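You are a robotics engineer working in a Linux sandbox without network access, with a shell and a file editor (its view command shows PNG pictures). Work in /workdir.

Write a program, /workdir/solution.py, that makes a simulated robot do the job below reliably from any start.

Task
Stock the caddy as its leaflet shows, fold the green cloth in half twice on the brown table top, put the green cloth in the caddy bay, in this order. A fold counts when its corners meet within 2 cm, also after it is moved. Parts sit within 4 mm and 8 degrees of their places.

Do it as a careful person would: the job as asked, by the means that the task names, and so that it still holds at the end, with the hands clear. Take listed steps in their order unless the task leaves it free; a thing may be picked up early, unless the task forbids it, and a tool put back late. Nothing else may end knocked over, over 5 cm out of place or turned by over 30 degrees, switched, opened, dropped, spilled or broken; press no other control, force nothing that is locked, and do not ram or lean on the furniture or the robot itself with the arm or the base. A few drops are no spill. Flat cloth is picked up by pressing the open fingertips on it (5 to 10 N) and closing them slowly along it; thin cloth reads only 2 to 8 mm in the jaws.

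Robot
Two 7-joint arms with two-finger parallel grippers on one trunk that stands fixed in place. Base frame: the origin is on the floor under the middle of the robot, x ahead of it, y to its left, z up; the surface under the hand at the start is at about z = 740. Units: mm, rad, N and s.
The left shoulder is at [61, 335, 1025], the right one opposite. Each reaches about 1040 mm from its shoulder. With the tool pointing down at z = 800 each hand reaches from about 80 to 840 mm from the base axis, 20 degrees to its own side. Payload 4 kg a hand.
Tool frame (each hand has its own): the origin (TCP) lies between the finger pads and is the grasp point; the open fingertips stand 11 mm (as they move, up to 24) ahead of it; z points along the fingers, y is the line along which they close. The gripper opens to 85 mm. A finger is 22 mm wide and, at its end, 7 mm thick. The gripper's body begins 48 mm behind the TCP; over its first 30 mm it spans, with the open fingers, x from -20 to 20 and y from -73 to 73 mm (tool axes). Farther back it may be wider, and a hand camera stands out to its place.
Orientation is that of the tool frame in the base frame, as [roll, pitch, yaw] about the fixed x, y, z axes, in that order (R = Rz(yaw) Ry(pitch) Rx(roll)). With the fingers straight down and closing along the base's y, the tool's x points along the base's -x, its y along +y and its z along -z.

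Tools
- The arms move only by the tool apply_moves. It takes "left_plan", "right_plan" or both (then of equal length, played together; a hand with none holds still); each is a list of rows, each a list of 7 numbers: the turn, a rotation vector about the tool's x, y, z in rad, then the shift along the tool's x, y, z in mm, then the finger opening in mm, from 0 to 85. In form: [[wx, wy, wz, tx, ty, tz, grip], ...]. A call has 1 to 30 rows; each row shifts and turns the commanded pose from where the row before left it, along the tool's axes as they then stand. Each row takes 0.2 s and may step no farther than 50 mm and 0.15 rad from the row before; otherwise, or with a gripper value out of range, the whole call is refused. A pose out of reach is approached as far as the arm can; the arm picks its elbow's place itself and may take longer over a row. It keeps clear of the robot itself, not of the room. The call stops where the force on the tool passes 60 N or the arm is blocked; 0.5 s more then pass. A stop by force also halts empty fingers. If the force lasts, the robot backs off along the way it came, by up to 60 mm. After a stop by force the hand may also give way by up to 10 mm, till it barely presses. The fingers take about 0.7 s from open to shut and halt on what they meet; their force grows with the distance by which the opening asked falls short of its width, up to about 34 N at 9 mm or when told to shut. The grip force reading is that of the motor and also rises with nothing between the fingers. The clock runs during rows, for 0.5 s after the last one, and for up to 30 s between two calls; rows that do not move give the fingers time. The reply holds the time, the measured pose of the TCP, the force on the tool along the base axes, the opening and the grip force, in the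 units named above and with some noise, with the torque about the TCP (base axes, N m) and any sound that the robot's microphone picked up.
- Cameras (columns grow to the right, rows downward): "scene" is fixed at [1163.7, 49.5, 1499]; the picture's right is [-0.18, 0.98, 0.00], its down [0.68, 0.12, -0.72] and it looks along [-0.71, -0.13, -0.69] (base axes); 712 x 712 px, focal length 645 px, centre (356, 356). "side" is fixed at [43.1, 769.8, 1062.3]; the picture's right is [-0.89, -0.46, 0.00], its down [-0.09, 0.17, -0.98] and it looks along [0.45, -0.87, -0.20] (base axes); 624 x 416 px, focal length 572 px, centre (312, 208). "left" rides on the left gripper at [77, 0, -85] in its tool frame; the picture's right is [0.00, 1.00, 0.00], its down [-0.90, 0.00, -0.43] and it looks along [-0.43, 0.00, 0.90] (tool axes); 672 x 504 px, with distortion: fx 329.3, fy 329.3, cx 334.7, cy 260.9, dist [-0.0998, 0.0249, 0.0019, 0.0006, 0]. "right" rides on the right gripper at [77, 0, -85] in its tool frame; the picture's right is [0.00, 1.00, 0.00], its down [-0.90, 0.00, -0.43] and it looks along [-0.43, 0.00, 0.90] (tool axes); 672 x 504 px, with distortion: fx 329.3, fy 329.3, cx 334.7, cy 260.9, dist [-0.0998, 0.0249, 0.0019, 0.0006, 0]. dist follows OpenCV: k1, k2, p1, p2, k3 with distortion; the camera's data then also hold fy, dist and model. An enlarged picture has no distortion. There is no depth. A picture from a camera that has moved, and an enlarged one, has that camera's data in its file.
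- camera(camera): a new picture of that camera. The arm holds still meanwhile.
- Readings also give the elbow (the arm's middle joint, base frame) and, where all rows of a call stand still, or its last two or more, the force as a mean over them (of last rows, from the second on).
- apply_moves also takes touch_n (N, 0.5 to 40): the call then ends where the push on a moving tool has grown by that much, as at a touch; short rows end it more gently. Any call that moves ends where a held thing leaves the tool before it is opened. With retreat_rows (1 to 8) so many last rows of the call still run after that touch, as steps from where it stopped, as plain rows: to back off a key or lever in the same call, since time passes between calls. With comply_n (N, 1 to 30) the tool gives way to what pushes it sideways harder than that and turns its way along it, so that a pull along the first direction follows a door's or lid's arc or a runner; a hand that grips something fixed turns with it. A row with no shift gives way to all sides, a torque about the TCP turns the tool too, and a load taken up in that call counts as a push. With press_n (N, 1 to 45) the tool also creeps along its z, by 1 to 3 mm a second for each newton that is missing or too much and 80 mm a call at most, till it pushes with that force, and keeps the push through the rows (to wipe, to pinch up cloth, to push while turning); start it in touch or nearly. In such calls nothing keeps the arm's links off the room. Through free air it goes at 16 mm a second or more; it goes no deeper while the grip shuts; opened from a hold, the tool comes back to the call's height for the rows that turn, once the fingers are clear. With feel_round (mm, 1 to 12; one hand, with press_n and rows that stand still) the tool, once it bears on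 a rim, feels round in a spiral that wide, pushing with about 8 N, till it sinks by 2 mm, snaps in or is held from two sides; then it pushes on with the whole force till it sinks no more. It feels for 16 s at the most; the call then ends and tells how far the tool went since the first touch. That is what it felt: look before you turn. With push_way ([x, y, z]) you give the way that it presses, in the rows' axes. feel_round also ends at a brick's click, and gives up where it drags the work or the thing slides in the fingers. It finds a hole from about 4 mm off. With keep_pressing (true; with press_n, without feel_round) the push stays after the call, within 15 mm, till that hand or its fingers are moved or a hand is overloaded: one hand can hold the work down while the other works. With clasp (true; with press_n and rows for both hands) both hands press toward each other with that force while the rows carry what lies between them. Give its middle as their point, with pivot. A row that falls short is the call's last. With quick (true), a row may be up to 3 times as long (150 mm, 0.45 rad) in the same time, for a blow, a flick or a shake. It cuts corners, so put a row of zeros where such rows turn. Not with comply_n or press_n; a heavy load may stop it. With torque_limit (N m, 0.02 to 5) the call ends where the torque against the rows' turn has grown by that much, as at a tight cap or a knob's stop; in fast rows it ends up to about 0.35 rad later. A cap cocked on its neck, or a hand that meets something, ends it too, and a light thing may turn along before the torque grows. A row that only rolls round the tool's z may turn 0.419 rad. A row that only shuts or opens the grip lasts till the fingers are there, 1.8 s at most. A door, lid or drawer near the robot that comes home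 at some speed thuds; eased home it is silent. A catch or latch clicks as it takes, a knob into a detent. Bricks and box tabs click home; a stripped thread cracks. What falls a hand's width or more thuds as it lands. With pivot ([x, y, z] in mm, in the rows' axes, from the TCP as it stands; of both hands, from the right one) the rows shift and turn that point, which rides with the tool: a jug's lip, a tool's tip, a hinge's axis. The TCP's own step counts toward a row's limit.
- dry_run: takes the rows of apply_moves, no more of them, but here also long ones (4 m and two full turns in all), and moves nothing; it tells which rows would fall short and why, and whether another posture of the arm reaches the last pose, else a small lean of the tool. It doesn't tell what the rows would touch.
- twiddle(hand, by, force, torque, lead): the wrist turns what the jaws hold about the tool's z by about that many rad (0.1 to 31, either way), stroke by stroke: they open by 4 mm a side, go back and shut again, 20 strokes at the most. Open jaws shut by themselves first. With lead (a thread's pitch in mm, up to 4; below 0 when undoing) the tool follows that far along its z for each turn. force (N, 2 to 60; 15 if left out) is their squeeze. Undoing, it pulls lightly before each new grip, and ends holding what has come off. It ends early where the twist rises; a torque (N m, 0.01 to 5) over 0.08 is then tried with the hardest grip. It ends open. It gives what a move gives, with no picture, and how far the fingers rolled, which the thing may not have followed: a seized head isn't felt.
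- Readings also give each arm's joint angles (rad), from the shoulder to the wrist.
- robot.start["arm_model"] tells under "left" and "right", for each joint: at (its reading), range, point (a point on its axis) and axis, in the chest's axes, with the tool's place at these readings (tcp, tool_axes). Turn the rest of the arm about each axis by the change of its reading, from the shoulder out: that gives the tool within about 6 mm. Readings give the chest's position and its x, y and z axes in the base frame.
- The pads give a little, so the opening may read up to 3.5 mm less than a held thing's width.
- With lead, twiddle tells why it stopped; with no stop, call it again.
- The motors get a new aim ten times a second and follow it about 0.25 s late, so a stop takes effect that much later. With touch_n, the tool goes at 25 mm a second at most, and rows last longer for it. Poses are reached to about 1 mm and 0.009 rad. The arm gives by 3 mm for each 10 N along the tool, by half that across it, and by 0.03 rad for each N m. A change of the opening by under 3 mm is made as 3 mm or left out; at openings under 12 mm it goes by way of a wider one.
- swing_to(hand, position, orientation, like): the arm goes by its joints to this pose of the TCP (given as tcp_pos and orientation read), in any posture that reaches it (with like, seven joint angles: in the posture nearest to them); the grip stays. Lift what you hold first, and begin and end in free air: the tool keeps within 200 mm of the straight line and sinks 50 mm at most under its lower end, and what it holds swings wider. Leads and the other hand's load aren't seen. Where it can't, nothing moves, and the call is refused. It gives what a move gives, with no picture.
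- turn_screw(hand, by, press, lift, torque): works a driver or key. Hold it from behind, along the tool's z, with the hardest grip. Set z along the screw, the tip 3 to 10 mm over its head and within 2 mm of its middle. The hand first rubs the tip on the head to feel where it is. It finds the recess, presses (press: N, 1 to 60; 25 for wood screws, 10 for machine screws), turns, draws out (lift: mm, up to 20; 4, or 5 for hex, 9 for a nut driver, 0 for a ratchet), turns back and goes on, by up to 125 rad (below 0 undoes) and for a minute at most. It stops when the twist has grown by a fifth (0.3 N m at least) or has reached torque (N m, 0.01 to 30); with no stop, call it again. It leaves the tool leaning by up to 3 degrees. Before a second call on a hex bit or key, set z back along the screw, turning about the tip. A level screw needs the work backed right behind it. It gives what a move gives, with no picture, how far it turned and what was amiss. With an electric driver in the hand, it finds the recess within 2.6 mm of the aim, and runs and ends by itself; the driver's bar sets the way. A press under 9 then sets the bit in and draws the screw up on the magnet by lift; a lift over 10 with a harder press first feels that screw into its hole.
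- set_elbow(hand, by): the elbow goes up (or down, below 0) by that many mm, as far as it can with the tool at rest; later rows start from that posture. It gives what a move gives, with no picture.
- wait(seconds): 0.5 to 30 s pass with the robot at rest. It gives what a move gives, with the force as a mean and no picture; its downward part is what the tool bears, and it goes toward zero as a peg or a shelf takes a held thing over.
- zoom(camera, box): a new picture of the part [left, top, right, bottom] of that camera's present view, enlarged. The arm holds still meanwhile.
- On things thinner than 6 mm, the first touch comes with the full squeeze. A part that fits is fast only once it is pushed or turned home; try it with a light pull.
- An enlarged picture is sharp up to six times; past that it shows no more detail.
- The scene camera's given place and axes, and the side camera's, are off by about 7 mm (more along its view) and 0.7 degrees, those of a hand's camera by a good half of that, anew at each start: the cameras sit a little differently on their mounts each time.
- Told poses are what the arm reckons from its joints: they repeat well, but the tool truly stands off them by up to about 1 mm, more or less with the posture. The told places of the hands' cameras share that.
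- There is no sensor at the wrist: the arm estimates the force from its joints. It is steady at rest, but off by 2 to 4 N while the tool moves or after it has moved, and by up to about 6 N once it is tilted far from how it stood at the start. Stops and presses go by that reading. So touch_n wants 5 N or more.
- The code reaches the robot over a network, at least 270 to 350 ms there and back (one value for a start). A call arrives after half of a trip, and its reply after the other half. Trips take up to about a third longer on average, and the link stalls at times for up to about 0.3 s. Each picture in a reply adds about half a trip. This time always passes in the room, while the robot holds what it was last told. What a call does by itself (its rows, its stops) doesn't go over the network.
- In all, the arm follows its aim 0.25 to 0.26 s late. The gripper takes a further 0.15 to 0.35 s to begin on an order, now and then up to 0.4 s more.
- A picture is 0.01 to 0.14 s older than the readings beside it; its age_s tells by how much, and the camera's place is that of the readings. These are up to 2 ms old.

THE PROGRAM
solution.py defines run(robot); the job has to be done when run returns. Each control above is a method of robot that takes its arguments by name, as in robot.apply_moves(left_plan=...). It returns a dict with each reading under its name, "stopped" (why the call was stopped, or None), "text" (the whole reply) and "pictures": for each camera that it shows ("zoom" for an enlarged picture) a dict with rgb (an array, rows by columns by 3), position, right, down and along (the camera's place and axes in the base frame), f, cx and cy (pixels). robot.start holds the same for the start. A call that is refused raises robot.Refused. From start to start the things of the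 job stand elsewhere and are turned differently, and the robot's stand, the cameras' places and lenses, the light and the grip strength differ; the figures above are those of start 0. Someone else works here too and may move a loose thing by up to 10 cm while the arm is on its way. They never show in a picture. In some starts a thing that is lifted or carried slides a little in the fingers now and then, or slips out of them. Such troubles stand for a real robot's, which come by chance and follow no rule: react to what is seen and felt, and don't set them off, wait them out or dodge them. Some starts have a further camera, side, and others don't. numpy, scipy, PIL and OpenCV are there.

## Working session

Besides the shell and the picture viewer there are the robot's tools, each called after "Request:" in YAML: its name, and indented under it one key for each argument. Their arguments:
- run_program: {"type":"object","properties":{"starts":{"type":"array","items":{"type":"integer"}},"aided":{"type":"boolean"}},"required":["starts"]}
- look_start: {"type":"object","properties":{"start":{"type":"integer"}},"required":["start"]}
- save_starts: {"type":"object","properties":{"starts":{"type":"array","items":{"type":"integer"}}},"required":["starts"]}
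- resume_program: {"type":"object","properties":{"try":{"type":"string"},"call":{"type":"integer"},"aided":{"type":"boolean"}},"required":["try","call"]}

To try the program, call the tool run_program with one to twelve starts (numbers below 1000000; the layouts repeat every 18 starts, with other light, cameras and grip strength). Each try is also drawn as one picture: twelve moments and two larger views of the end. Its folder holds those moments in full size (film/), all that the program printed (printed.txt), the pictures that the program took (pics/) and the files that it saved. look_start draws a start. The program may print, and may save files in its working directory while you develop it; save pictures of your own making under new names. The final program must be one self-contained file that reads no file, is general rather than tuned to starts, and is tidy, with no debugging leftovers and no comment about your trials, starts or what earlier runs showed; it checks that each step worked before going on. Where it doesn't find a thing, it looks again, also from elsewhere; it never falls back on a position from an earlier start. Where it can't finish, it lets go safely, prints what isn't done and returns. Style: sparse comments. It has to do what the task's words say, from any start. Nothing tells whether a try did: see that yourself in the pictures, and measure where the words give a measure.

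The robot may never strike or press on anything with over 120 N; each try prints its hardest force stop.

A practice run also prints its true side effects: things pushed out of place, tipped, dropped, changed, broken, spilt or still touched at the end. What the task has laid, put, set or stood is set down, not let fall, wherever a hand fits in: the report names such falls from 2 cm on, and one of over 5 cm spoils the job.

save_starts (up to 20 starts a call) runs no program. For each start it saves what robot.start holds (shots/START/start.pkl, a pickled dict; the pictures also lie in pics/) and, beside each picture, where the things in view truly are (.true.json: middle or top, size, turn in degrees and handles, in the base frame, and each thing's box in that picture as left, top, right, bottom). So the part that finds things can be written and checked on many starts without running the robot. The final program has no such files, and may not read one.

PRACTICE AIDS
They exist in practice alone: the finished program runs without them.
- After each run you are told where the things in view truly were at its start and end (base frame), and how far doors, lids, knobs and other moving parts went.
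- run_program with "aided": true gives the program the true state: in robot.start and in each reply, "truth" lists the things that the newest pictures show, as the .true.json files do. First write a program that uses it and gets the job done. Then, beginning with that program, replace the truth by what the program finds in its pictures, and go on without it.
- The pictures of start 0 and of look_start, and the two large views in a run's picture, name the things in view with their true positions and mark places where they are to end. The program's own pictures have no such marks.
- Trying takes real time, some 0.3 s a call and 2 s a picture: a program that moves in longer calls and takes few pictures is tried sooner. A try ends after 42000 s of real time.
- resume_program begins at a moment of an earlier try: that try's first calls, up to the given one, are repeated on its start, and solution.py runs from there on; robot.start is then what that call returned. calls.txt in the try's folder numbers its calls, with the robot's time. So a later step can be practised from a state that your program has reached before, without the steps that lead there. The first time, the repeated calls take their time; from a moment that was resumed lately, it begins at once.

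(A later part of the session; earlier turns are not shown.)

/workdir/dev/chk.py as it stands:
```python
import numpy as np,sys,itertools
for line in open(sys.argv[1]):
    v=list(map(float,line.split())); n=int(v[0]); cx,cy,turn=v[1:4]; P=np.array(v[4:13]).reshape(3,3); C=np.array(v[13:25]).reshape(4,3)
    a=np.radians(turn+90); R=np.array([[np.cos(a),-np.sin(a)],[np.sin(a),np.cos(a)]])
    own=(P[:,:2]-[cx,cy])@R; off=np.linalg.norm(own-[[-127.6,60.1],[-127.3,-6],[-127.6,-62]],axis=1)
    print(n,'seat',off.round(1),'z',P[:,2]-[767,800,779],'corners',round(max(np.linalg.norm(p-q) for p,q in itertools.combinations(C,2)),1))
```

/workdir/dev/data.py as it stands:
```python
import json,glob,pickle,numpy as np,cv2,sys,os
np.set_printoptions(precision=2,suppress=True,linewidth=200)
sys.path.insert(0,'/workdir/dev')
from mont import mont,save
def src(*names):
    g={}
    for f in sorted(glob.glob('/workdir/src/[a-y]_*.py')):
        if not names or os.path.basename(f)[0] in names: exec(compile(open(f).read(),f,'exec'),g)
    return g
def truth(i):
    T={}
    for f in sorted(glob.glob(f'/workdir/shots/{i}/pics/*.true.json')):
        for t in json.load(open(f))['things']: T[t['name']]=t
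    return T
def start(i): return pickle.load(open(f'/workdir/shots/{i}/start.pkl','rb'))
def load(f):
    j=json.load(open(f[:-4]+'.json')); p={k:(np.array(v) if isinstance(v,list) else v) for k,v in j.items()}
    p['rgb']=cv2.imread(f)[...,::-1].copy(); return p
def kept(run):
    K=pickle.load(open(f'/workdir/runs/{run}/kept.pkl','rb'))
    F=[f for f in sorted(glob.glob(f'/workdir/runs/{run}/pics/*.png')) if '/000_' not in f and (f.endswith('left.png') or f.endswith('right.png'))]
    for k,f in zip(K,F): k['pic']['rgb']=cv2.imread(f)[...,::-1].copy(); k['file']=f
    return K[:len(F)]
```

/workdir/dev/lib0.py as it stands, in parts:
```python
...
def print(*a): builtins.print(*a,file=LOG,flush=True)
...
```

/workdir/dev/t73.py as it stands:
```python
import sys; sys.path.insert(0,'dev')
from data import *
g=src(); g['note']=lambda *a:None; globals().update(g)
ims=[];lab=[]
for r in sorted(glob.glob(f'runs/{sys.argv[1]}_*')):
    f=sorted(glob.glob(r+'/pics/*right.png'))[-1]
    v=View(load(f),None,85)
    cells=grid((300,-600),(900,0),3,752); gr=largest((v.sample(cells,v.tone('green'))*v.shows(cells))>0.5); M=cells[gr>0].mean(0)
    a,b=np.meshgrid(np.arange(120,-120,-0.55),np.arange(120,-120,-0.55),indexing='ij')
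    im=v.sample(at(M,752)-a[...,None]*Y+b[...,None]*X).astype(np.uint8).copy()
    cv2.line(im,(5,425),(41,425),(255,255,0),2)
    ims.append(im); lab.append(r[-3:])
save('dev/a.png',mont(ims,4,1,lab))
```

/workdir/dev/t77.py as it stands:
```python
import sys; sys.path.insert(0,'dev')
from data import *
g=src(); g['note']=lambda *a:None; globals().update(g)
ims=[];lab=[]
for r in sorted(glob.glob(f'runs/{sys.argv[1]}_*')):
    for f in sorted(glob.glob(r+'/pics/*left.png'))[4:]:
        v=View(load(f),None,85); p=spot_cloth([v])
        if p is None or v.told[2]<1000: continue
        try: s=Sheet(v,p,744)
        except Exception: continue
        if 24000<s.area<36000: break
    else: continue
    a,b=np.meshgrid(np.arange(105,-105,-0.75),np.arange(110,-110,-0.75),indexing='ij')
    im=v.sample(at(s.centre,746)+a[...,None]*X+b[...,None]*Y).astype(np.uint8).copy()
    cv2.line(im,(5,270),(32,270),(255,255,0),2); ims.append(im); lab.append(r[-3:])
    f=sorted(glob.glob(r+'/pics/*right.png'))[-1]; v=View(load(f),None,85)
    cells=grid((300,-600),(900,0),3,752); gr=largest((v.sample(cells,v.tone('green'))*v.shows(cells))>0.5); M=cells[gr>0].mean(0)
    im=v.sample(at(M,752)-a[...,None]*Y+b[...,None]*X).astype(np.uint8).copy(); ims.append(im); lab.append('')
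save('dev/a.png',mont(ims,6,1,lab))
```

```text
truly, at the end (base frame, mm): blue caddy middle [557.0, -333.0, 773.0], turned -90.0 degrees; filler tub middle [430.0, -273.0, 767.0], turned -123.0 degrees; roller sleeve middle [429.0, -339.0, 800.0], turned -36.0 degrees; stain bottle middle [430.0, -395.0, 779.0], turned 80.0 degrees; green cloth middle [603.0, -341.0, 755.0], its own corners [[687.0, -259.0, 747.0], [678.0, -265.0, 751.0], [678.0, -260.0, 747.0], [671.0, -259.0, 749.0]], 25% lying open; brown table top top [680.0, 225.0, 740.0], turned -90.0 degrees; caddy bay top [592.0, -334.0, 746.0], turned -90.0 degrees; white mailer right front ear middle [405.0, 460.0, 741.0], turned to -0.0 degrees (shut 90.0, open 0.0); white mailer front wall middle [404.0, 570.0, 741.0], turned to 0.0 degrees (shut 90.0, open 0.0); white mailer right outer wall middle [490.0, 452.0, 741.0], turned to -0.0 degrees (shut 90.0, open 0.0); white mailer right wall top middle [490.0, 419.0, 741.0], turned to 0.0 degrees (shut 90.0, open 0.0); white mailer middle [490.0, 570.0, 741.0], turned -90.0 degrees; white mailer right inner wall middle [490.0, 387.0, 741.0], turned to 0.0 degrees (shut 90.0, open 0.0); white mailer right back ear middle [575.0, 460.0, 741.0], turned to 0.0 degrees (shut 90.0, open 0.0); white mailer left front ear middle [405.0, 680.0, 741.0], turned to -0.0 degrees (shut 90.0, open 0.0); white mailer back wall middle [576.0, 570.0, 741.0], turned to -0.0 degrees (shut 90.0, open 0.0)
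truly, parts that move: white mailer right front ear turns from 90 (shut) to 0 (open) degrees: -0 at the start, -0 to -0 on the way, -0 at the end; white mailer front wall turns from 90 (shut) to 0 (open) degrees: 0 at the start, 0 to 0 on the way, 0 at the end; white mailer right outer wall turns from 90 (shut) to 0 (open) degrees: -0 at the start, -0 to -0 on the way, -0 at the end; white mailer right wall top turns from 90 (shut) to 0 (open) degrees: 0 at the start, 0 to 0 on the way, 0 at the end; white mailer right inner wall turns from 90 (shut) to 0 (open) degrees: 0 at the start, 0 to 0 on the way, 0 at the end; white mailer right back ear turns from 90 (shut) to 0 (open) degrees: 0 at the start, 0 to 0 on the way, 0 at the end; white mailer left front ear turns from 90 (shut) to 0 (open) degrees: -0 at the start, -0 to -0 on the way, -0 at the end; white mailer back wall turns from 90 (shut) to 0 (open) degrees: -0 at the start, -0 to -0 on the way, -0 at the end

start 441: the program ran to its end; ended at 292 s after 131 calls; force stops 0; side effects: none; picture: runs/049_start441/film.png
truly, at the start (base frame, mm): blue caddy middle [604.0, -321.0, 773.0], turned -92.0 degrees; filler tub middle [782.0, -122.0, 761.0], turned 38.0 degrees; roller sleeve middle [479.0, -118.0, 778.0], turned 3.0 degrees; stain bottle middle [594.0, -117.0, 773.0], turned 131.0 degrees; green cloth middle [594.0, 123.0, 741.0], its own corners [[485.0, -100.0, 741.0], [780.0, -24.0, 741.0], [697.0, 331.0, 741.0], [402.0, 255.0, 741.0]], 100% lying open; brown table top top [730.0, 225.0, 740.0], turned -90.0 degrees; caddy bay top [639.0, -322.0, 746.0], turned -92.0 degrees; white mailer right inner wall middle [540.0, 387.0, 741.0], turned to 0.0 degrees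 (shut 90.0, open 0.0); white mailer right wall top middle [540.0, 419.0, 741.0], turned to 0.0 degrees (shut 90.0, open 0.0); white mailer right outer wall middle [540.0, 452.0, 741.0], turned to -0.0 degrees (shut 90.0, open 0.0); white mailer right front ear middle [455.0, 460.0, 741.0], turned to -0.0 degrees (shut 90.0, open 0.0); white mailer right back ear middle [624.0, 460.0, 741.0], turned to 0.0 degrees (shut 90.0, open 0.0)
truly, at the end (base frame, mm): blue caddy middle [604.0, -321.0, 773.0], turned -92.0 degrees; filler tub middle [479.0, -257.0, 767.0], turned -9.0 degrees; roller sleeve middle [477.0, -322.0, 800.0], turned -29.0 degrees; stain bottle middle [474.0, -379.0, 779.0], turned -156.0 degrees; green cloth middle [647.0, -328.0, 753.0], its own corners [[735.0, -251.0, 750.0], [728.0, -258.0, 752.0], [730.0, -252.0, 747.0], [727.0, -253.0, 749.0]], 26% lying open; brown table top top [730.0, 225.0, 740.0], turned -90.0 degrees; caddy bay top [639.0, -322.0, 746.0], turned -92.0 degrees; white mailer right front ear middle [455.0, 460.0, 741.0], turned to -0.0 degrees (shut 90.0, open 0.0); white mailer right outer wall middle [540.0, 452.0, 741.0], turned to -0.0 degrees (shut 90.0, open 0.0); white mailer right wall top middle [540.0, 419.0, 741.0], turned to 0.0 degrees (shut 90.0, open 0.0); white mailer middle [540.0, 570.0, 741.0], turned -90.0 degrees; white mailer right inner wall middle [540.0, 387.0, 741.0], turned to 0.0 degrees (shut 90.0, open 0.0); white mailer right back ear middle [624.0, 460.0, 741.0], turned to 0.0 degrees (shut 90.0, open 0.0); white mailer back wall middle [626.0, 570.0, 741.0], turned to -0.0 degrees (shut 90.0, open 0.0); white mailer left back ear middle [624.0, 680.0, 741.0], turned to 0.0 degrees (shut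 90.0, open 0.0); white mailer right lid wing middle [711.0, 472.0, 741.0], turned to 0.0 degrees (shut 90.0, open 0.0)
truly, parts that move: white mailer right inner wall turns from 90 (shut) to 0 (open) degrees: 0 at the start, 0 to 0 on the way, 0 at the end; white mailer right wall top turns from 90 (shut) to 0 (open) degrees: 0 at the start, 0 to 0 on the way, 0 at the end; white mailer right outer wall turns from 90 (shut) to 0 (open) degrees: -0 at the start, -0 to -0 on the way, -0 at the end; white mailer right front ear turns from 90 (shut) to 0 (open) degrees: -0 at the start, -0 to -0 on the way, -0 at the end; white mailer right back ear turns from 90 (shut) to 0 (open) degrees: 0 at the start, 0 to 0 on the way, 0 at the end; white mailer back wall turns from 90 (shut) to 0 (open) degrees: -0 at the start, -0 to -0 on the way, -0 at the end; white mailer right lid wing turns from 90 (shut) to 0 (open) degrees: 0 at the start, 0 to 0 on the way, 0 at the end; white mailer lid turns from 90 (shut) to 0 (open) degrees: -0 at the start, -0 to -0 on the way, -0 at the end

start 442: the program ran to its end; ended at 298 s after 132 calls; force stops 0; side effects: none; picture: runs/049_start442/film.png
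truly, at the start (base frame, mm): blue caddy middle [553.0, -318.0, 773.0], turned -89.0 degrees; filler tub middle [372.0, -129.0, 761.0], turned 5.0 degrees; roller sleeve middle [582.0, -113.0, 778.0], turned -75.0 degrees; stain bottle middle [433.0, -138.0, 773.0], turned -106.0 degrees; green cloth middle [544.0, 156.0, 741.0], its own corners [[371.0, -24.0, 741.0], [676.0, -41.0, 741.0], [705.0, 323.0, 741.0], [400.0, 340.0, 741.0]], 100% lying open; brown table top top [680.0, 225.0, 740.0], turned -90.0 degrees; caddy bay top [588.0, -318.0, 746.0], turned -89.0 degrees; white mailer right inner wall middle [490.0, 387.0, 741.0], turned to 0.0 degrees (shut 90.0, open 0.0)
truly, at the end (base frame, mm): blue caddy middle [550.0, -319.0, 773.0], turned -88.0 degrees; filler tub middle [421.0, -262.0, 767.0], turned -48.0 degrees; roller sleeve middle [422.0, -329.0, 800.0], turned -104.0 degrees; stain bottle middle [424.0, -385.0, 779.0], turned -43.0 degrees; green cloth middle [593.0, -322.0, 755.0], its own corners [[671.0, -233.0, 747.0], [669.0, -243.0, 751.0], [664.0, -240.0, 747.0], [658.0, -240.0, 749.0]], 25% lying open; brown table top top [680.0, 225.0, 740.0], turned -90.0 degrees; caddy bay top [585.0, -317.0, 746.0], turned -88.0 degrees; white mailer right front ear middle [405.0, 460.0, 741.0], turned to -0.0 degrees (shut 90.0, open 0.0); white mailer front wall middle [404.0, 570.0, 741.0], turned to 0.0 degrees (shut 90.0, open 0.0); white mailer right outer wall middle [490.0, 452.0, 741.0], turned to -0.0 degrees (shut 90.0, open 0.0); white mailer right wall top middle [490.0, 419.0, 741.0], turned to 0.0 degrees (shut 90.0, open 0.0); white mailer middle [490.0, 570.0, 741.0], turned -90.0 degrees; white mailer right inner wall middle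 [490.0, 387.0, 741.0], turned to 0.0 degrees (shut 90.0, open 0.0); white mailer right back ear middle [574.0, 460.0, 741.0], turned to 0.0 degrees (shut 90.0, open 0.0); white mailer back wall middle [576.0, 570.0, 741.0], turned to -0.0 degrees (shut 90.0, open 0.0)
truly, parts that move: white mailer right inner wall turns from 90 (shut) to 0 (open) degrees: 0 at the start, 0 to 0 on the way, 0 at the end; white mailer right front ear turns from 90 (shut) to 0 (open) degrees: -0 at the start, -0 to -0 on the way, -0 at the end; white mailer front wall turns from 90 (shut) to 0 (open) degrees: 0 at the start, 0 to 0 on the way, 0 at the end; white mailer right outer wall turns from 90 (shut) to 0 (open) degrees: -0 at the start, -0 to -0 on the way, -0 at the end; white mailer right wall top turns from 90 (shut) to 0 (open) degrees: 0 at the start, 0 to 0 on the way, 0 at the end; white mailer right back ear turns from 90 (shut) to 0 (open) degrees: 0 at the start, 0 to 0 on the way, 0 at the end; white mailer back wall turns from 90 (shut) to 0 (open) degrees: -0 at the start, -0 to -0 on the way, -0 at the end; white mailer left outer wall turns from 90 (shut) to 0 (open) degrees: -0 at the start, -0 to -0 on the way, -0 at the end

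start 443: the program ran to its end; ended at 311 s after 141 calls; force stops 0; side effects: none; picture: runs/049_start443/film.png
truly, at the start (base frame, mm): blue caddy middle [550.0, -361.0, 773.0], turned -89.0 degrees; filler tub middle [467.0, -205.0, 761.0], turned -88.0 degrees; roller sleeve middle [606.0, -198.0, 778.0], turned -101.0 degrees; stain bottle middle [400.0, -214.0, 773.0], turned 140.0 degrees; green cloth middle [550.0, 95.0, 741.0], its own corners [[424.0, -119.0, 741.0], [724.0, -66.0, 741.0], [670.0, 294.0, 741.0], [369.0, 242.0, 741.0]], 100% lying open; brown table top top [680.0, 175.0, 740.0], turned -90.0 degrees; caddy bay top [585.0, -360.0, 746.0], turned -89.0 degrees; white mailer right inner wall middle [490.0, 337.0, 741.0], turned to 0.0 degrees (shut 90.0, open 0.0); white mailer right wall top middle [490.0, 369.0, 741.0], turned to 0.0 degrees (shut 90.0, open 0.0); white mailer right outer wall middle [490.0, 402.0, 741.0], turned to -0.0 degrees (shut 90.0, open 0.0)
truly, at the end (base frame, mm): blue caddy middle [549.0, -362.0, 773.0], turned -89.0 degrees; filler tub middle [420.0, -305.0, 767.0], turned -155.0 degrees; roller sleeve middle [421.0, -371.0, 800.0], turned -109.0 degrees; stain bottle middle [424.0, -427.0, 779.0], turned 150.0 degrees; green cloth middle [596.0, -364.0, 755.0], its own corners [[677.0, -283.0, 750.0], [666.0, -283.0, 752.0], [670.0, -278.0, 747.0], [669.0, -282.0, 749.0]], 26% lying open; brown table top top [680.0, 175.0, 740.0], turned -90.0 degrees; caddy bay top [584.0, -361.0, 746.0], turned -89.0 degrees; white mailer front wall middle [404.0, 520.0, 741.0], turned to 0.0 degrees (shut 90.0, open 0.0); white mailer right front ear middle [405.0, 410.0, 741.0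], turned to -0.0 degrees (shut 90.0, open 0.0); white mailer right outer wall middle [490.0, 402.0, 741.0], turned to -0.0 degrees (shut 90.0, open 0.0); white mailer left front ear middle [405.0, 630.0, 741.0], turned to -0.0 degrees (shut 90.0, open 0.0); white mailer right wall top middle [490.0, 369.0, 741.0], turned to 0.0 degrees (shut 90.0, open 0.0); white mailer right inner wall middle [490.0, 337.0, 741.0], turned to 0.0 degrees (shut 90.0, open 0.0); white mailer left outer wall middle [490.0, 638.0, 741.0], turned to -0.0 degrees (shut 90.0, open 0.0); white mailer back wall middle [576.0, 520.0, 741.0], turned to -0.0 degrees (shut 90.0, open 0.0); white mailer right back ear middle [575.0, 410.0, 741.0], turned to 0.0 degrees (shut 90.0, open 0.0)
truly, parts that move: white mailer right inner wall turns from 90 (shut) to 0 (open) degrees: 0 at the start, 0 to 0 on the way, 0 at the end; white mailer right wall top turns from 90 (shut) to 0 (open) degrees: 0 at the start, 0 to 0 on the way, 0 at the end; white mailer right outer wall turns from 90 (shut) to 0 (open) degrees: -0 at the start, -0 to -0 on the way, -0 at the end; white mailer front wall turns from 90 (shut) to 0 (open) degrees: 0 at the start, 0 to 0 on the way, 0 at the end; white mailer right front ear turns from 90 (shut) to 0 (open) degrees: -0 at the start, -0 to -0 on the way, -0 at the end; white mailer left front ear turns from 90 (shut) to 0 (open) degrees: -0 at the start, -0 to -0 on the way, -0 at the end; white mailer left outer wall turns from 90 (shut) to 0 (open) degrees: -0 at the start, -0 to -0 on the way, -0 at the end; white mailer back wall turns from 90 (shut) to 0 (open) degrees: -0 at the start, -0 to -0 on the way, -0 at the end

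start 444: the program ran to its end; ended at 326 s after 147 calls; force stops 0; side effects: none; picture: runs/049_start444/film.png
truly, at the start (base frame, mm): blue caddy middle [587.0, -319.0, 773.0], turned -94.0 degrees; filler tub middle [425.0, -130.0, 761.0], turned 13.0 degrees; roller sleeve middle [685.0, -116.0, 778.0], turned 152.0 degrees; stain bottle middle [605.0, -159.0, 773.0], turned -123.0 degrees; green cloth middle [539.0, 150.0, 741.0], its own corners [[426.0, -71.0, 741.0], [722.0, 0.0, 741.0], [646.0, 356.0, 741.0], [349.0, 286.0, 741.0]], 100% lying open; brown table top top [680.0, 225.0, 740.0], turned -90.0 degrees; caddy bay top [622.0, -321.0, 746.0], turned -94.0 degrees; white mailer right inner wall middle [490.0, 387.0, 741.0], turned to 0.0 degrees (shut 90.0, open 0.0)
truly, at the end (base frame, mm): blue caddy middle [587.0, -318.0, 773.0], turned -94.0 degrees; filler tub middle [463.0, -249.0, 767.0], turned -101.0 degrees; roller sleeve middle [458.0, -316.0, 800.0], turned 134.0 degrees; stain bottle middle [455.0, -371.0, 779.0], turned -51.0 degrees; green cloth middle [633.0, -329.0, 754.0], its own corners [[721.0, -251.0, 749.0], [714.0, -258.0, 752.0], [715.0, -254.0, 747.0], [710.0, -254.0, 749.0]], 25% lying open; brown table top top [680.0, 225.0, 740.0], turned -90.0 degrees; caddy bay top [622.0, -321.0, 746.0], turned -94.0 degrees; white mailer right front ear middle [405.0, 460.0, 741.0], turned to -0.0 degrees (shut 90.0, open 0.0); white mailer front wall middle [404.0, 570.0, 741.0], turned to 0.0 degrees (shut 90.0, open 0.0); white mailer right outer wall middle [490.0, 452.0, 741.0], turned to -0.0 degrees (shut 90.0, open 0.0); white mailer right wall top middle [490.0, 419.0, 741.0],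 turned to 0.0 degrees (shut 90.0, open 0.0); white mailer middle [490.0, 570.0, 741.0], turned -90.0 degrees; white mailer right inner wall middle [490.0, 387.0, 741.0], turned to 0.0 degrees (shut 90.0, open 0.0); white mailer right back ear middle [574.0, 460.0, 741.0], turned to 0.0 degrees (shut 90.0, open 0.0); white mailer left front ear middle [405.0, 680.0, 741.0], turned to -0.0 degrees (shut 90.0, open 0.0); white mailer back wall middle [576.0, 570.0, 741.0], turned to -0.0 degrees (shut 90.0, open 0.0)
truly, parts that move: white mailer right inner wall turns from 90 (shut) to 0 (open) degrees: 0 at the start, 0 to 0 on the way, 0 at the end; white mailer right front ear turns from 90 (shut) to 0 (open) degrees: -0 at the start, -0 to -0 on the way, -0 at the end; white mailer front wall turns from 90 (shut) to 0 (open) degrees: 0 at the start, 0 to 0 on the way, 0 at the end; white mailer right outer wall turns from 90 (shut) to 0 (open) degrees: -0 at the start, -0 to -0 on the way, -0 at the end; white mailer right wall top turns from 90 (shut) to 0 (open) degrees: 0 at the start, 0 to 0 on the way, 0 at the end; white mailer right back ear turns from 90 (shut) to 0 (open) degrees: 0 at the start, 0 to 0 on the way, 0 at the end; white mailer left front ear turns from 90 (shut) to 0 (open) degrees: -0 at the start, -0 to -0 on the way, -0 at the end; white mailer back wall turns from 90 (shut) to 0 (open) degrees: -0 at the start, -0 to -0 on the way, -0 at the end

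start 445: the program ran to its end; ended at 289 s after 131 calls; force stops 0; side effects: none; picture: runs/049_start445/film.png
truly, at the start (base frame, mm): blue caddy middle [600.0, -366.0, 773.0], turned -93.0 degrees; filler tub middle [566.0, -213.0, 761.0], turned -97.0 degrees; roller sleeve middle [642.0, -174.0, 778.0], turned 138.0 degrees; stain bottle middle [476.0, -198.0, 773.0], turned 135.0 degrees; green cloth middle [586.0, 109.0, 741.0], its own corners [[454.0, -101.0, 741.0], [756.0, -57.0, 741.0], [711.0, 305.0, 741.0], [409.0, 261.0, 741.0]], 100% lying open; brown table top top [730.0, 175.0, 740.0], turned -90.0 degrees; caddy bay top [635.0, -368.0, 746.0], turned -93.0 degrees; white mailer right inner wall middle [540.0, 337.0, 741.0], turned to 0.0 degrees (shut 90.0, open 0.0); white mailer right wall top middle [540.0, 369.0, 741.0], turned to 0.0 degrees (shut 90.0, open 0.0); white mailer right front ear middle [455.0, 410.0, 741.0], turned to -0.0 degrees (shut 90.0, open 0.0); white mailer right outer wall middle [540.0, 402.0, 741.0], turned to -0.0 degrees (shut 90.0, open 0.0)
truly, at the end (base frame, mm): blue caddy middle [600.0, -366.0, 773.0], turned -93.0 degrees; filler tub middle [476.0, -300.0, 767.0], turned -122.0 degrees; roller sleeve middle [472.0, -365.0, 800.0], turned 120.0 degrees; stain bottle middle [470.0, -422.0, 779.0], turned -154.0 degrees; green cloth middle [645.0, -374.0, 753.0], its own corners [[736.0, -301.0, 747.0], [726.0, -306.0, 752.0], [726.0, -296.0, 747.0], [723.0, -299.0, 749.0]], 27% lying open; brown table top top [730.0, 175.0, 740.0], turned -90.0 degrees; caddy bay top [635.0, -368.0, 746.0], turned -93.0 degrees; white mailer front wall middle [454.0, 520.0, 741.0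], turned to 0.0 degrees (shut 90.0, open 0.0); white mailer right front ear middle [455.0, 410.0, 741.0], turned to -0.0 degrees (shut 90.0, open 0.0); white mailer middle [540.0, 520.0, 741.0], turned -90.0 degrees; white mailer left front ear middle [455.0, 630.0, 741.0], turned to -0.0 degrees (shut 90.0, open 0.0); white mailer right outer wall middle [540.0, 402.0, 741.0], turned to -0.0 degrees (shut 90.0, open 0.0); white mailer right wall top middle [540.0, 369.0, 741.0], turned to 0.0 degrees (shut 90.0, open 0.0); white mailer right inner wall middle [540.0, 337.0, 741.0], turned to 0.0 degrees (shut 90.0, open 0.0); white mailer left outer wall middle [540.0, 638.0, 741.0], turned to -0.0 degrees (shut 90.0, open 0.0); white mailer left wall top middle [540.0, 671.0, 741.0], turned to 0.0 degrees (shut 90.0, open 0.0)
truly, parts that move: white mailer right inner wall turns from 90 (shut) to 0 (open) degrees: 0 at the start, 0 to 0 on the way, 0 at the end; white mailer right wall top turns from 90 (shut) to 0 (open) degrees: 0 at the start, 0 to 0 on the way, 0 at the end; white mailer right front ear turns from 90 (shut) to 0 (open) degrees: -0 at the start, -0 to -0 on the way, -0 at the end; white mailer right outer wall turns from 90 (shut) to 0 (open) degrees: -0 at the start, -0 to -0 on the way, -0 at the end; white mailer front wall turns from 90 (shut) to 0 (open) degrees: 0 at the start, 0 to 0 on the way, 0 at the end; white mailer left front ear turns from 90 (shut) to 0 (open) degrees: -0 at the start, -0 to -0 on the way, -0 at the end; white mailer left outer wall turns from 90 (shut) to 0 (open) degrees: -0 at the start, -0 to -0 on the way, -0 at the end; white mailer left wall top turns from 90 (shut) to 0 (open) degrees: 0 at the start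, 0 to 0 on the way, 0 at the end

start 446: the program ran to its end; ended at 300 s after 131 calls; force stops 0; side effects: none; picture: runs/049_start446/film.png
truly, at the start (base frame, mm): blue caddy middle [668.0, -265.0, 773.0], turned -90.0 degrees; filler tub middle [498.0, -110.0, 761.0], turned -163.0 degrees; roller sleeve middle [829.0, -106.0, 778.0], turned -6.0 degrees; stain bottle middle [622.0, -122.0, 773.0], turned 12.0 degrees; green cloth middle [609.0, 202.0, 741.0], its own corners [[465.0, 0.0, 741.0], [769.0, 27.0, 741.0], [745.0, 391.0, 741.0], [441.0, 364.0, 741.0]], 100% lying open; brown table top top [780.0, 275.0, 740.0], turned -90.0 degrees; caddy bay top [703.0, -266.0, 746.0], turned -90.0 degrees
truly, at the end (base frame, mm): blue caddy middle [668.0, -265.0, 773.0], turned -90.0 degrees; filler tub middle [540.0, -204.0, 767.0], turned 113.0 degrees; roller sleeve middle [540.0, -271.0, 800.0], turned -22.0 degrees; stain bottle middle [540.0, -326.0, 779.0], turned 27.0 degrees; green cloth middle [718.0, -275.0, 754.0], its own corners [[801.0, -191.0, 749.0], [791.0, -196.0, 752.0], [794.0, -194.0, 747.0], [790.0, -195.0, 749.0]], 26% lying open; brown table top top [780.0, 275.0, 740.0], turned -90.0 degrees; caddy bay top [703.0, -266.0, 746.0], turned -90.0 degrees; white mailer right front ear middle [505.0, 510.0, 741.0], turned to -0.0 degrees (shut 90.0, open 0.0); white mailer front wall middle [504.0, 620.0, 741.0], turned to 0.0 degrees (shut 90.0, open 0.0); white mailer right wall top middle [590.0, 469.0, 741.0], turned to 0.0 degrees (shut 90.0, open 0.0); white mailer right outer wall middle [590.0, 502.0, 741.0], turned to -0.0 degrees (shut 90.0, open 0.0); white mailer right inner wall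 middle [590.0, 437.0, 741.0], turned to 0.0 degrees (shut 90.0, open 0.0); white mailer middle [590.0, 620.0, 741.0], turned -90.0 degrees; white mailer left front ear middle [505.0, 730.0, 741.0], turned to -0.0 degrees (shut 90.0, open 0.0); white mailer right back ear middle [674.0, 510.0, 741.0], turned to 0.0 degrees (shut 90.0, open 0.0); white mailer back wall middle [676.0, 620.0, 741.0], turned to -0.0 degrees (shut 90.0, open 0.0)
truly, parts that move: white mailer right front ear turns from 90 (shut) to 0 (open) degrees: -0 at the start, -0 to -0 on the way, -0 at the end; white mailer front wall turns from 90 (shut) to 0 (open) degrees: 0 at the start, 0 to 0 on the way, 0 at the end; white mailer right wall top turns from 90 (shut) to 0 (open) degrees: 0 at the start, 0 to 0 on the way, 0 at the end; white mailer right outer wall turns from 90 (shut) to 0 (open) degrees: -0 at the start, -0 to -0 on the way, -0 at the end; white mailer right inner wall turns from 90 (shut) to 0 (open) degrees: 0 at the start, 0 to 0 on the way, 0 at the end; white mailer left front ear turns from 90 (shut) to 0 (open) degrees: -0 at the start, -0 to -0 on the way, -0 at the end; white mailer right back ear turns from 90 (shut) to 0 (open) degrees: 0 at the start, 0 to 0 on the way, 0 at the end; white mailer back wall turns from 90 (shut) to 0 (open) degrees: -0 at the start, -0 to -0 on the way, -0 at the end

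start 447: the program ran to its end; ended at 303 s after 133 calls; force stops 0; side effects: none; picture: runs/049_start447/film.png
truly, at the start (base frame, mm): blue caddy middle [571.0, -253.0, 773.0], turned 90.0 degrees; filler tub middle [468.0, -81.0, 761.0], turned -104.0 degrees; roller sleeve middle [541.0, -69.0, 778.0], turned 39.0 degrees; stain bottle middle [703.0, -9.0, 774.0], turned -43.0 degrees; green cloth middle [593.0, 180.0, 741.0], its own corners [[430.0, -8.0, 741.0], [734.0, -10.0, 741.0], [745.0, 354.0, 741.0], [442.0, 357.0, 741.0]], 100% lying open; brown table top top [680.0, 275.0, 740.0], turned -90.0 degrees; caddy bay top [536.0, -253.0, 746.0], turned 90.0 degrees; white mailer right inner wall middle [490.0, 437.0, 741.0], turned to 0.0 degrees (shut 90.0, open 0.0); white mailer right wall top middle [490.0, 469.0, 741.0], turned to 0.0 degrees (shut 90.0, open 0.0)
truly, at the end (base frame, mm): blue caddy middle [569.0, -254.0, 773.0], turned 90.0 degrees; filler tub middle [697.0, -314.0, 767.0], turned 0.0 degrees; roller sleeve middle [697.0, -248.0, 800.0], turned 165.0 degrees; stain bottle middle [697.0, -193.0, 779.0], turned 144.0 degrees; green cloth middle [548.0, -261.0, 756.0], its own corners [[628.0, -177.0, 749.0], [620.0, -183.0, 752.0], [622.0, -183.0, 747.0], [617.0, -183.0, 749.0]], 24% lying open; brown table top top [680.0, 275.0, 740.0], turned -90.0 degrees; caddy bay top [534.0, -254.0, 746.0], turned 90.0 degrees; white mailer right front ear middle [405.0, 510.0, 741.0], turned to -0.0 degrees (shut 90.0, open 0.0); white mailer right wall top middle [490.0, 469.0, 741.0], turned to 0.0 degrees (shut 90.0, open 0.0); white mailer right outer wall middle [490.0, 502.0, 741.0], turned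 to -0.0 degrees (shut 90.0, open 0.0); white mailer right inner wall middle [490.0, 437.0, 741.0], turned to 0.0 degrees (shut 90.0, open 0.0); white mailer front wall middle [404.0, 620.0, 741.0], turned to 0.0 degrees (shut 90.0, open 0.0); white mailer middle [490.0, 620.0, 741.0], turned -90.0 degrees; white mailer right back ear middle [574.0, 510.0, 741.0], turned to 0.0 degrees (shut 90.0, open 0.0); white mailer back wall middle [576.0, 620.0, 741.0], turned to -0.0 degrees (shut 90.0, open 0.0); white mailer left front ear middle [405.0, 730.0, 741.0], turned to -0.0 degrees (shut 90.0, open 0.0)
truly, parts that move: white mailer right inner wall turns from 90 (shut) to 0 (open) degrees: 0 at the start, 0 to 0 on the way, 0 at the end; white mailer right wall top turns from 90 (shut) to 0 (open) degrees: 0 at the start, 0 to 0 on the way, 0 at the end; white mailer right front ear turns from 90 (shut) to 0 (open) degrees: -0 at the start, -0 to -0 on the way, -0 at the end; white mailer right outer wall turns from 90 (shut) to 0 (open) degrees: -0 at the start, -0 to -0 on the way, -0 at the end; white mailer front wall turns from 90 (shut) to 0 (open) degrees: 0 at the start, 0 to 0 on the way, 0 at the end; white mailer right back ear turns from 90 (shut) to 0 (open) degrees: 0 at the start, 0 to 0 on the way, 0 at the end; white mailer back wall turns from 90 (shut) to 0 (open) degrees: -0 at the start, -0 to -0 on the way, -0 at the end; white mailer left front ear turns from 90 (shut) to 0 (open) degrees: -0 at the start, -0 to -0 on the way, -0 at the end

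start 448: the program ran to its end; ended at 311 s after 132 calls; force stops 0; side effects: none; picture: runs/049_start448/film.png
truly, at the start (base frame, mm): blue caddy middle [568.0, -298.0, 773.0], turned -94.0 degrees; filler tub middle [510.0, -130.0, 761.0], turned 78.0 degrees; roller sleeve middle [750.0, -70.0, 778.0], turned -169.0 degrees; stain bottle middle [730.0, -134.0, 773.0], turned -177.0 degrees; green cloth middle [586.0, 166.0, 741.0], its own corners [[452.0, -43.0, 741.0], [754.0, -1.0, 741.0], [712.0, 361.0, 741.0], [411.0, 318.0, 741.0]], 100% lying open; brown table top top [730.0, 225.0, 740.0], turned -90.0 degrees; caddy bay top [603.0, -301.0, 746.0], turned -94.0 degrees; white mailer right inner wall middle [540.0, 387.0, 741.0], turned to 0.0 degrees (shut 90.0, open 0.0); white mailer right wall top middle [540.0, 419.0, 741.0], turned to 0.0 degrees (shut 90.0, open 0.0); white mailer right outer wall middle [540.0, 452.0, 741.0], turned to -0.0 degrees (shut 90.0, open 0.0); white mailer right front ear middle [455.0, 460.0, 741.0], turned to -0.0 degrees (shut 90.0, open 0.0); white mailer right back ear middle [624.0, 460.0, 741.0], turned to 0.0 degrees (shut 90.0, open 0.0)
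truly, at the end (base frame, mm): blue caddy middle [568.0, -298.0, 773.0], turned -94.0 degrees; filler tub middle [444.0, -231.0, 767.0], turned 22.0 degrees; roller sleeve middle [440.0, -297.0, 800.0], turned 24.0 degrees; stain bottle middle [437.0, -353.0, 779.0], turned 105.0 degrees; green cloth middle [610.0, -306.0, 754.0], its own corners [[702.0, -232.0, 747.0], [692.0, -237.0, 751.0], [693.0, -233.0, 747.0], [687.0, -233.0, 749.0]], 25% lying open; brown table top top [730.0, 225.0, 740.0], turned -90.0 degrees; caddy bay top [603.0, -301.0, 746.0], turned -94.0 degrees; white mailer right front ear middle [455.0, 460.0, 741.0], turned to -0.0 degrees (shut 90.0, open 0.0); white mailer front wall middle [454.0, 570.0, 741.0], turned to 0.0 degrees (shut 90.0, open 0.0); white mailer right outer wall middle [540.0, 452.0, 741.0], turned to -0.0 degrees (shut 90.0, open 0.0); white mailer right wall top middle [540.0, 419.0, 741.0], turned to 0.0 degrees (shut 90.0, open 0.0); white mailer middle [540.0, 570.0, 741.0], turned -90.0 degrees; white mailer right inner wall middle [540.0, 387.0, 741.0], turned to 0.0 degrees (shut 90.0, open 0.0); white mailer left front ear middle [455.0, 680.0, 741.0], turned to -0.0 degrees (shut 90.0, open 0.0); white mailer right back ear middle [624.0, 460.0, 741.0], turned to 0.0 degrees (shut 90.0, open 0.0); white mailer back wall middle [626.0, 570.0, 741.0], turned to -0.0 degrees (shut 90.0, open 0.0)
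truly, parts that move: white mailer right inner wall turns from 90 (shut) to 0 (open) degrees: 0 at the start, 0 to 0 on the way, 0 at the end; white mailer right wall top turns from 90 (shut) to 0 (open) degrees: 0 at the start, 0 to 0 on the way, 0 at the end; white mailer right outer wall turns from 90 (shut) to 0 (open) degrees: -0 at the start, -0 to -0 on the way, -0 at the end; white mailer right front ear turns from 90 (shut) to 0 (open) degrees: -0 at the start, -0 to -0 on the way, -0 at the end; white mailer right back ear turns from 90 (shut) to 0 (open) degrees: 0 at the start, 0 to 0 on the way, 0 at the end; white mailer front wall turns from 90 (shut) to 0 (open) degrees: 0 at the start, 0 to 0 on the way, 0 at the end; white mailer left front ear turns from 90 (shut) to 0 (open) degrees: -0 at the start, -0 to -0 on the way, -0 at the end; white mailer back wall turns from 90 (shut) to 0 (open) degrees: -0 at the start, -0 to -0 on the way, -0 at the end
```

```bash
cd /workdir; cat > dev/r049.txt <<'E'
436 513 -364 -91 387 -301 767 386 -368 800 384 -424 779 646 -287 748 638 -294 752 637 -288 747 633 -290 748
438 521 -358 -84 388 -313 767 394 -378 800 401 -435 779 637 -267 748 630 -275 752 630 -271 747 624 -271 748
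439 538 -224 -89 409 -167 767 410 -233 800 412 -290 779 668 -150 750 658 -155 752 666 -155 747 662 -155 749
440 557 -333 -90 430 -273 767 429 -339 800 430 -395 779 687 -259 747 678 -265 751 678 -260 747 671 -259 749
441 604 -321 -92 479 -257 767 477 -322 800 474 -379 779 735 -251 750 728 -258 752 730 -252 747 727 -253 749
442 550 -319 -88 421 -262 767 422 -329 800 424 -385 779 671 -233 747 669 -243 751 664 -240 747 658 -240 749
443 549 -362 -89 420 -305 767 421 -371 800 424 -427 779 677 -283 750 666 -283 752 670 -278 747 669 -282 749
444 587 -318 -94 463 -249 767 458 -316 800 455 -371 779 721 -251 749 714 -258 752 715 -254 747 710 -254 749
445 600 -366 -93 476 -300 767 472 -365 800 470 -422 779 736 -301 747 726 -306 752 726 -296 747 723 -299 749
446 668 -265 -90 540 -204 767 540 -271 800 540 -326 779 801 -191 749 791 -196 752 794 -194 747 790 -195 749
447 569 -254 90 697 -314 767 697 -248 800 697 -193 779 628 -177 749 620 -183 752 622 -183 747 617 -183 749
448 568 -298 -94 444 -231 767 440 -297 800 437 -353 779 702 -232 747 692 -237 751 693 -233 747 687 -233 749
E
python3 dev/chk.py dev/r049.txt; cat runs/049_*/printed.txt; python3 dev/t77.py 049
```

```text
436 seat [0.9 0.4 0.4] z [0. 0. 0.] corners 13.3
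438 seat [1.4 1.3 2. ] z [0. 0. 0.] corners 13.6
439 seat [0.9 1.1 1.9] z [0. 0. 0.] corners 11.4
440 seat [0.6 0.7 0.6] z [0. 0. 0.] corners 16.1
441 seat [0.7 0.7 0.6] z [0. 0. 0.] corners 10.1
442 seat [1.5 1.1 0.8] z [0. 0. 0.] corners 14.9
443 seat [0.9 1.1 1.7] z [0. 0. 0.] corners 11.2
444 seat [0.9 1.8 0.4] z [0. 0. 0.] corners 11.4
445 seat [0.7 0.7 1. ] z [0. 0. 0.] corners 13.3
446 seat [1.  0.7 1.1] z [0. 0. 0.] corners 11.7
447 seat [0.4 0.7 1.1] z [0. 0. 0.] corners 12.5
448 seat [2.1 2.  2.1] z [0. 0. 0.] corners 15.2
```

View /workdir/dev/a.png

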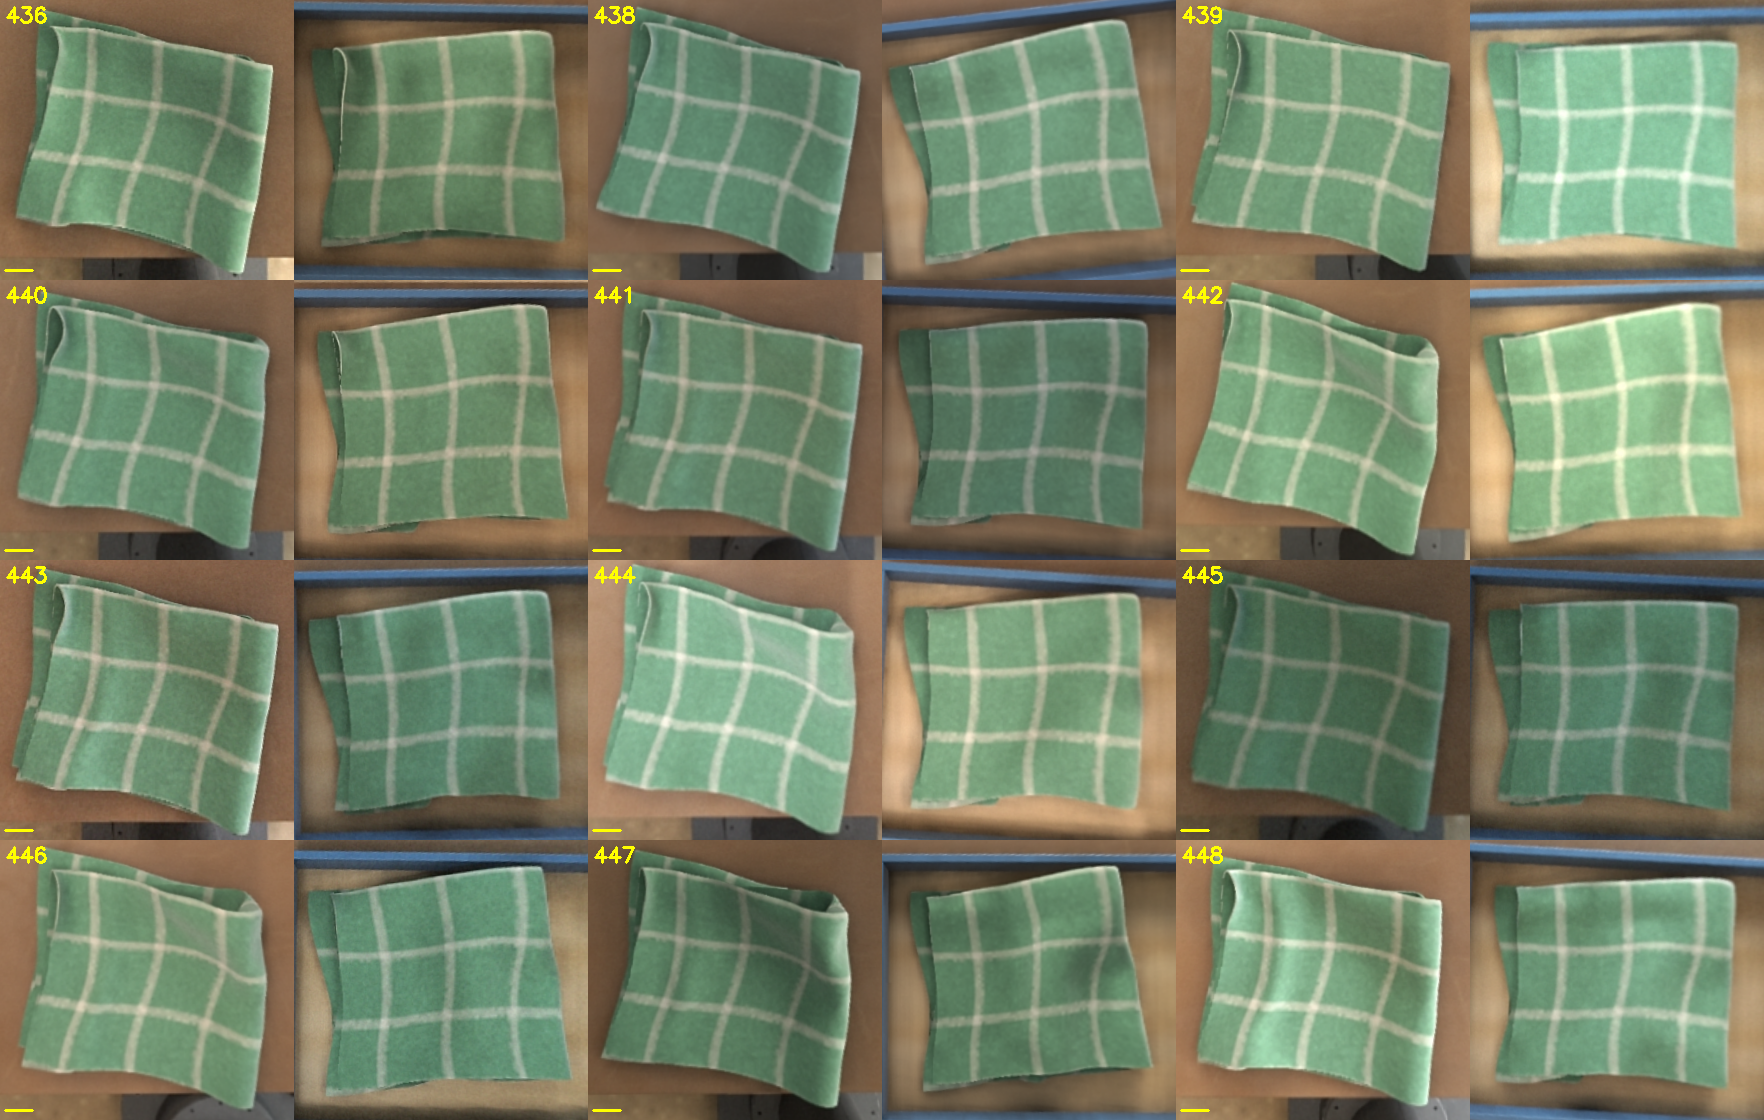

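```bash
cd /workdir; cp -r src dev/src_049; cat > dev/t80.py <<'E'
import numpy as np, itertools
from scipy.optimize import minimize
np.set_printoptions(precision=1,suppress=True)
d=3.75; bow=12
C=np.array([[-152,-182-d],[152,-182+d],[152,182+d],[-152,182-d]],float)
def refl(p,o,a):
    u=np.array([np.cos(a),np.sin(a)]); q=p-o; return o+2*(q@u)*u-q
def model(x):
    t1,o1,t2,o2=x; t1/=182; t2/=182
    P=C.copy()
    for k in (0,3): P[k]=refl(P[k],np.array([o1,0]),np.pi/2+t1)
    R=np.array([o1+182*t1,-182+bow]); L=np.array([o1-182*t1,182+bow])
    P[0,1]-=2.5; P[3,1]+=1
    for k in (0,1): P[k]=refl(P[k],np.array([152,o2]),t2)
    R=refl(R,np.array([152,o2]),t2)
    return P,R,L
def gaps(x):
    P,R,L=model(x); return np.array([np.linalg.norm(p-q) for p,q in itertools.combinations(P,2)]),np.linalg.norm(R-L)
for fix in (True,False):
  for w in (1,1.15):
    best=None
    for s in range(20):
        r=np.random.RandomState(s); f=lambda x:(lambda g:max(w*g[0].max(),g[1]))(gaps(x*([0,0,1,1] if fix else 1)))
        m=minimize(f,r.randn(4)*4,method='Nelder-Mead',options=dict(xatol=1e-3,fatol=1e-3,maxiter=4000))
        if best is None or m.fun<best.fun: best=m
    x=best.x*([0,0,1,1] if fix else 1); P,R,L=model(x); print(fix,w,x,gaps(x),(P-P[2]).ravel(),R-L)
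A=np.loadtxt('dev/r049.txt'); D=[]
for v in A:
    a=np.radians((v[3]+180)%180-90); Rm=np.array([[np.cos(a),-np.sin(a)],[np.sin(a),np.cos(a)]]); Q=v[13:].reshape(4,3)[:,:2]@Rm; D.append((Q-Q[2])[:,::-1].ravel()); print(int(v[0]),D[-1])
print(np.mean(D,0),np.std(D,0))
E
python3 dev/t80.py; python3 dev/t73.py 049
```

```text
True 1 [ 0.   0.  -2.9  2.5] (array([10. ,  9.6, 15.2,  6.3,  7. ,  6.5]), np.float64(15.23469771115077)) [ 6.1  7.5  5.8 -2.5  0.   0.   0.  -6.5] [  5.6 -14.2]
True 1.15 [ 0.   0.  -2.9  2. ] (array([10. ,  8.8, 14.2,  6.8,  6.4,  6.5]), np.float64(16.305391074219795)) [ 6.   6.3  5.7 -3.7  0.   0.   0.  -6.5] [  5.5 -15.3]
False 1 [4.6 1.7 4.6 8.7] (array([12.9, 12.6, 14.3, 13.5,  9.3,  5.9]), np.float64(14.254419702728052)) [ 3.1 12.2 -9.5  9.6  0.   0.  -5.8  1.1] [  0.4 -14.2]
False 1.15 [4.5 2.1 4.6 8.1] (array([13.3, 11.8, 13.4, 12.6,  8.8,  4.8]), np.float64(15.38591726506387)) [ 3.7 11.3 -9.3  8.4  0.   0.  -4.7  0.9] [  0.2 -15.4]
436 [ 1.2  9.  -6.   1.1  0.   0.  -2.1 -4. ]
438 [ 3.2  7.4 -4.  -0.4  0.   0.   0.6 -6. ]
439 [ 5.   2.1  0.1 -8.   0.   0.   0.1 -4. ]
440 [ 1.  9. -5.  0.  0.  0.  1. -7.]
441 [ 1.2  5.  -6.1 -1.8  0.   0.  -1.1 -3. ]
442 [ 6.8  7.2 -3.2  4.9  0.   0.   0.2 -6. ]
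443 [-5.1  6.9 -4.9 -4.1  0.   0.  -4.  -1.1]
444 [ 3.4  5.8 -4.1 -0.7  0.   0.  -0.3 -5. ]
445 [ -4.5  10.2 -10.    0.5   0.    0.   -3.2  -2.8]
446 [ 3.  7. -2. -3.  0.  0. -1. -4.]
447 [ 6.  6.  0. -2.  0.  0.  0. -5.]
448 [ 1.6  8.9 -4.1 -0.7  0.   0.  -0.4 -6. ]
[ 1.9  7.  -4.1 -1.2  0.   0.  -0.8 -4.5] [3.5 2.1 2.6 3.  0.  0.  1.5 1.6]
```

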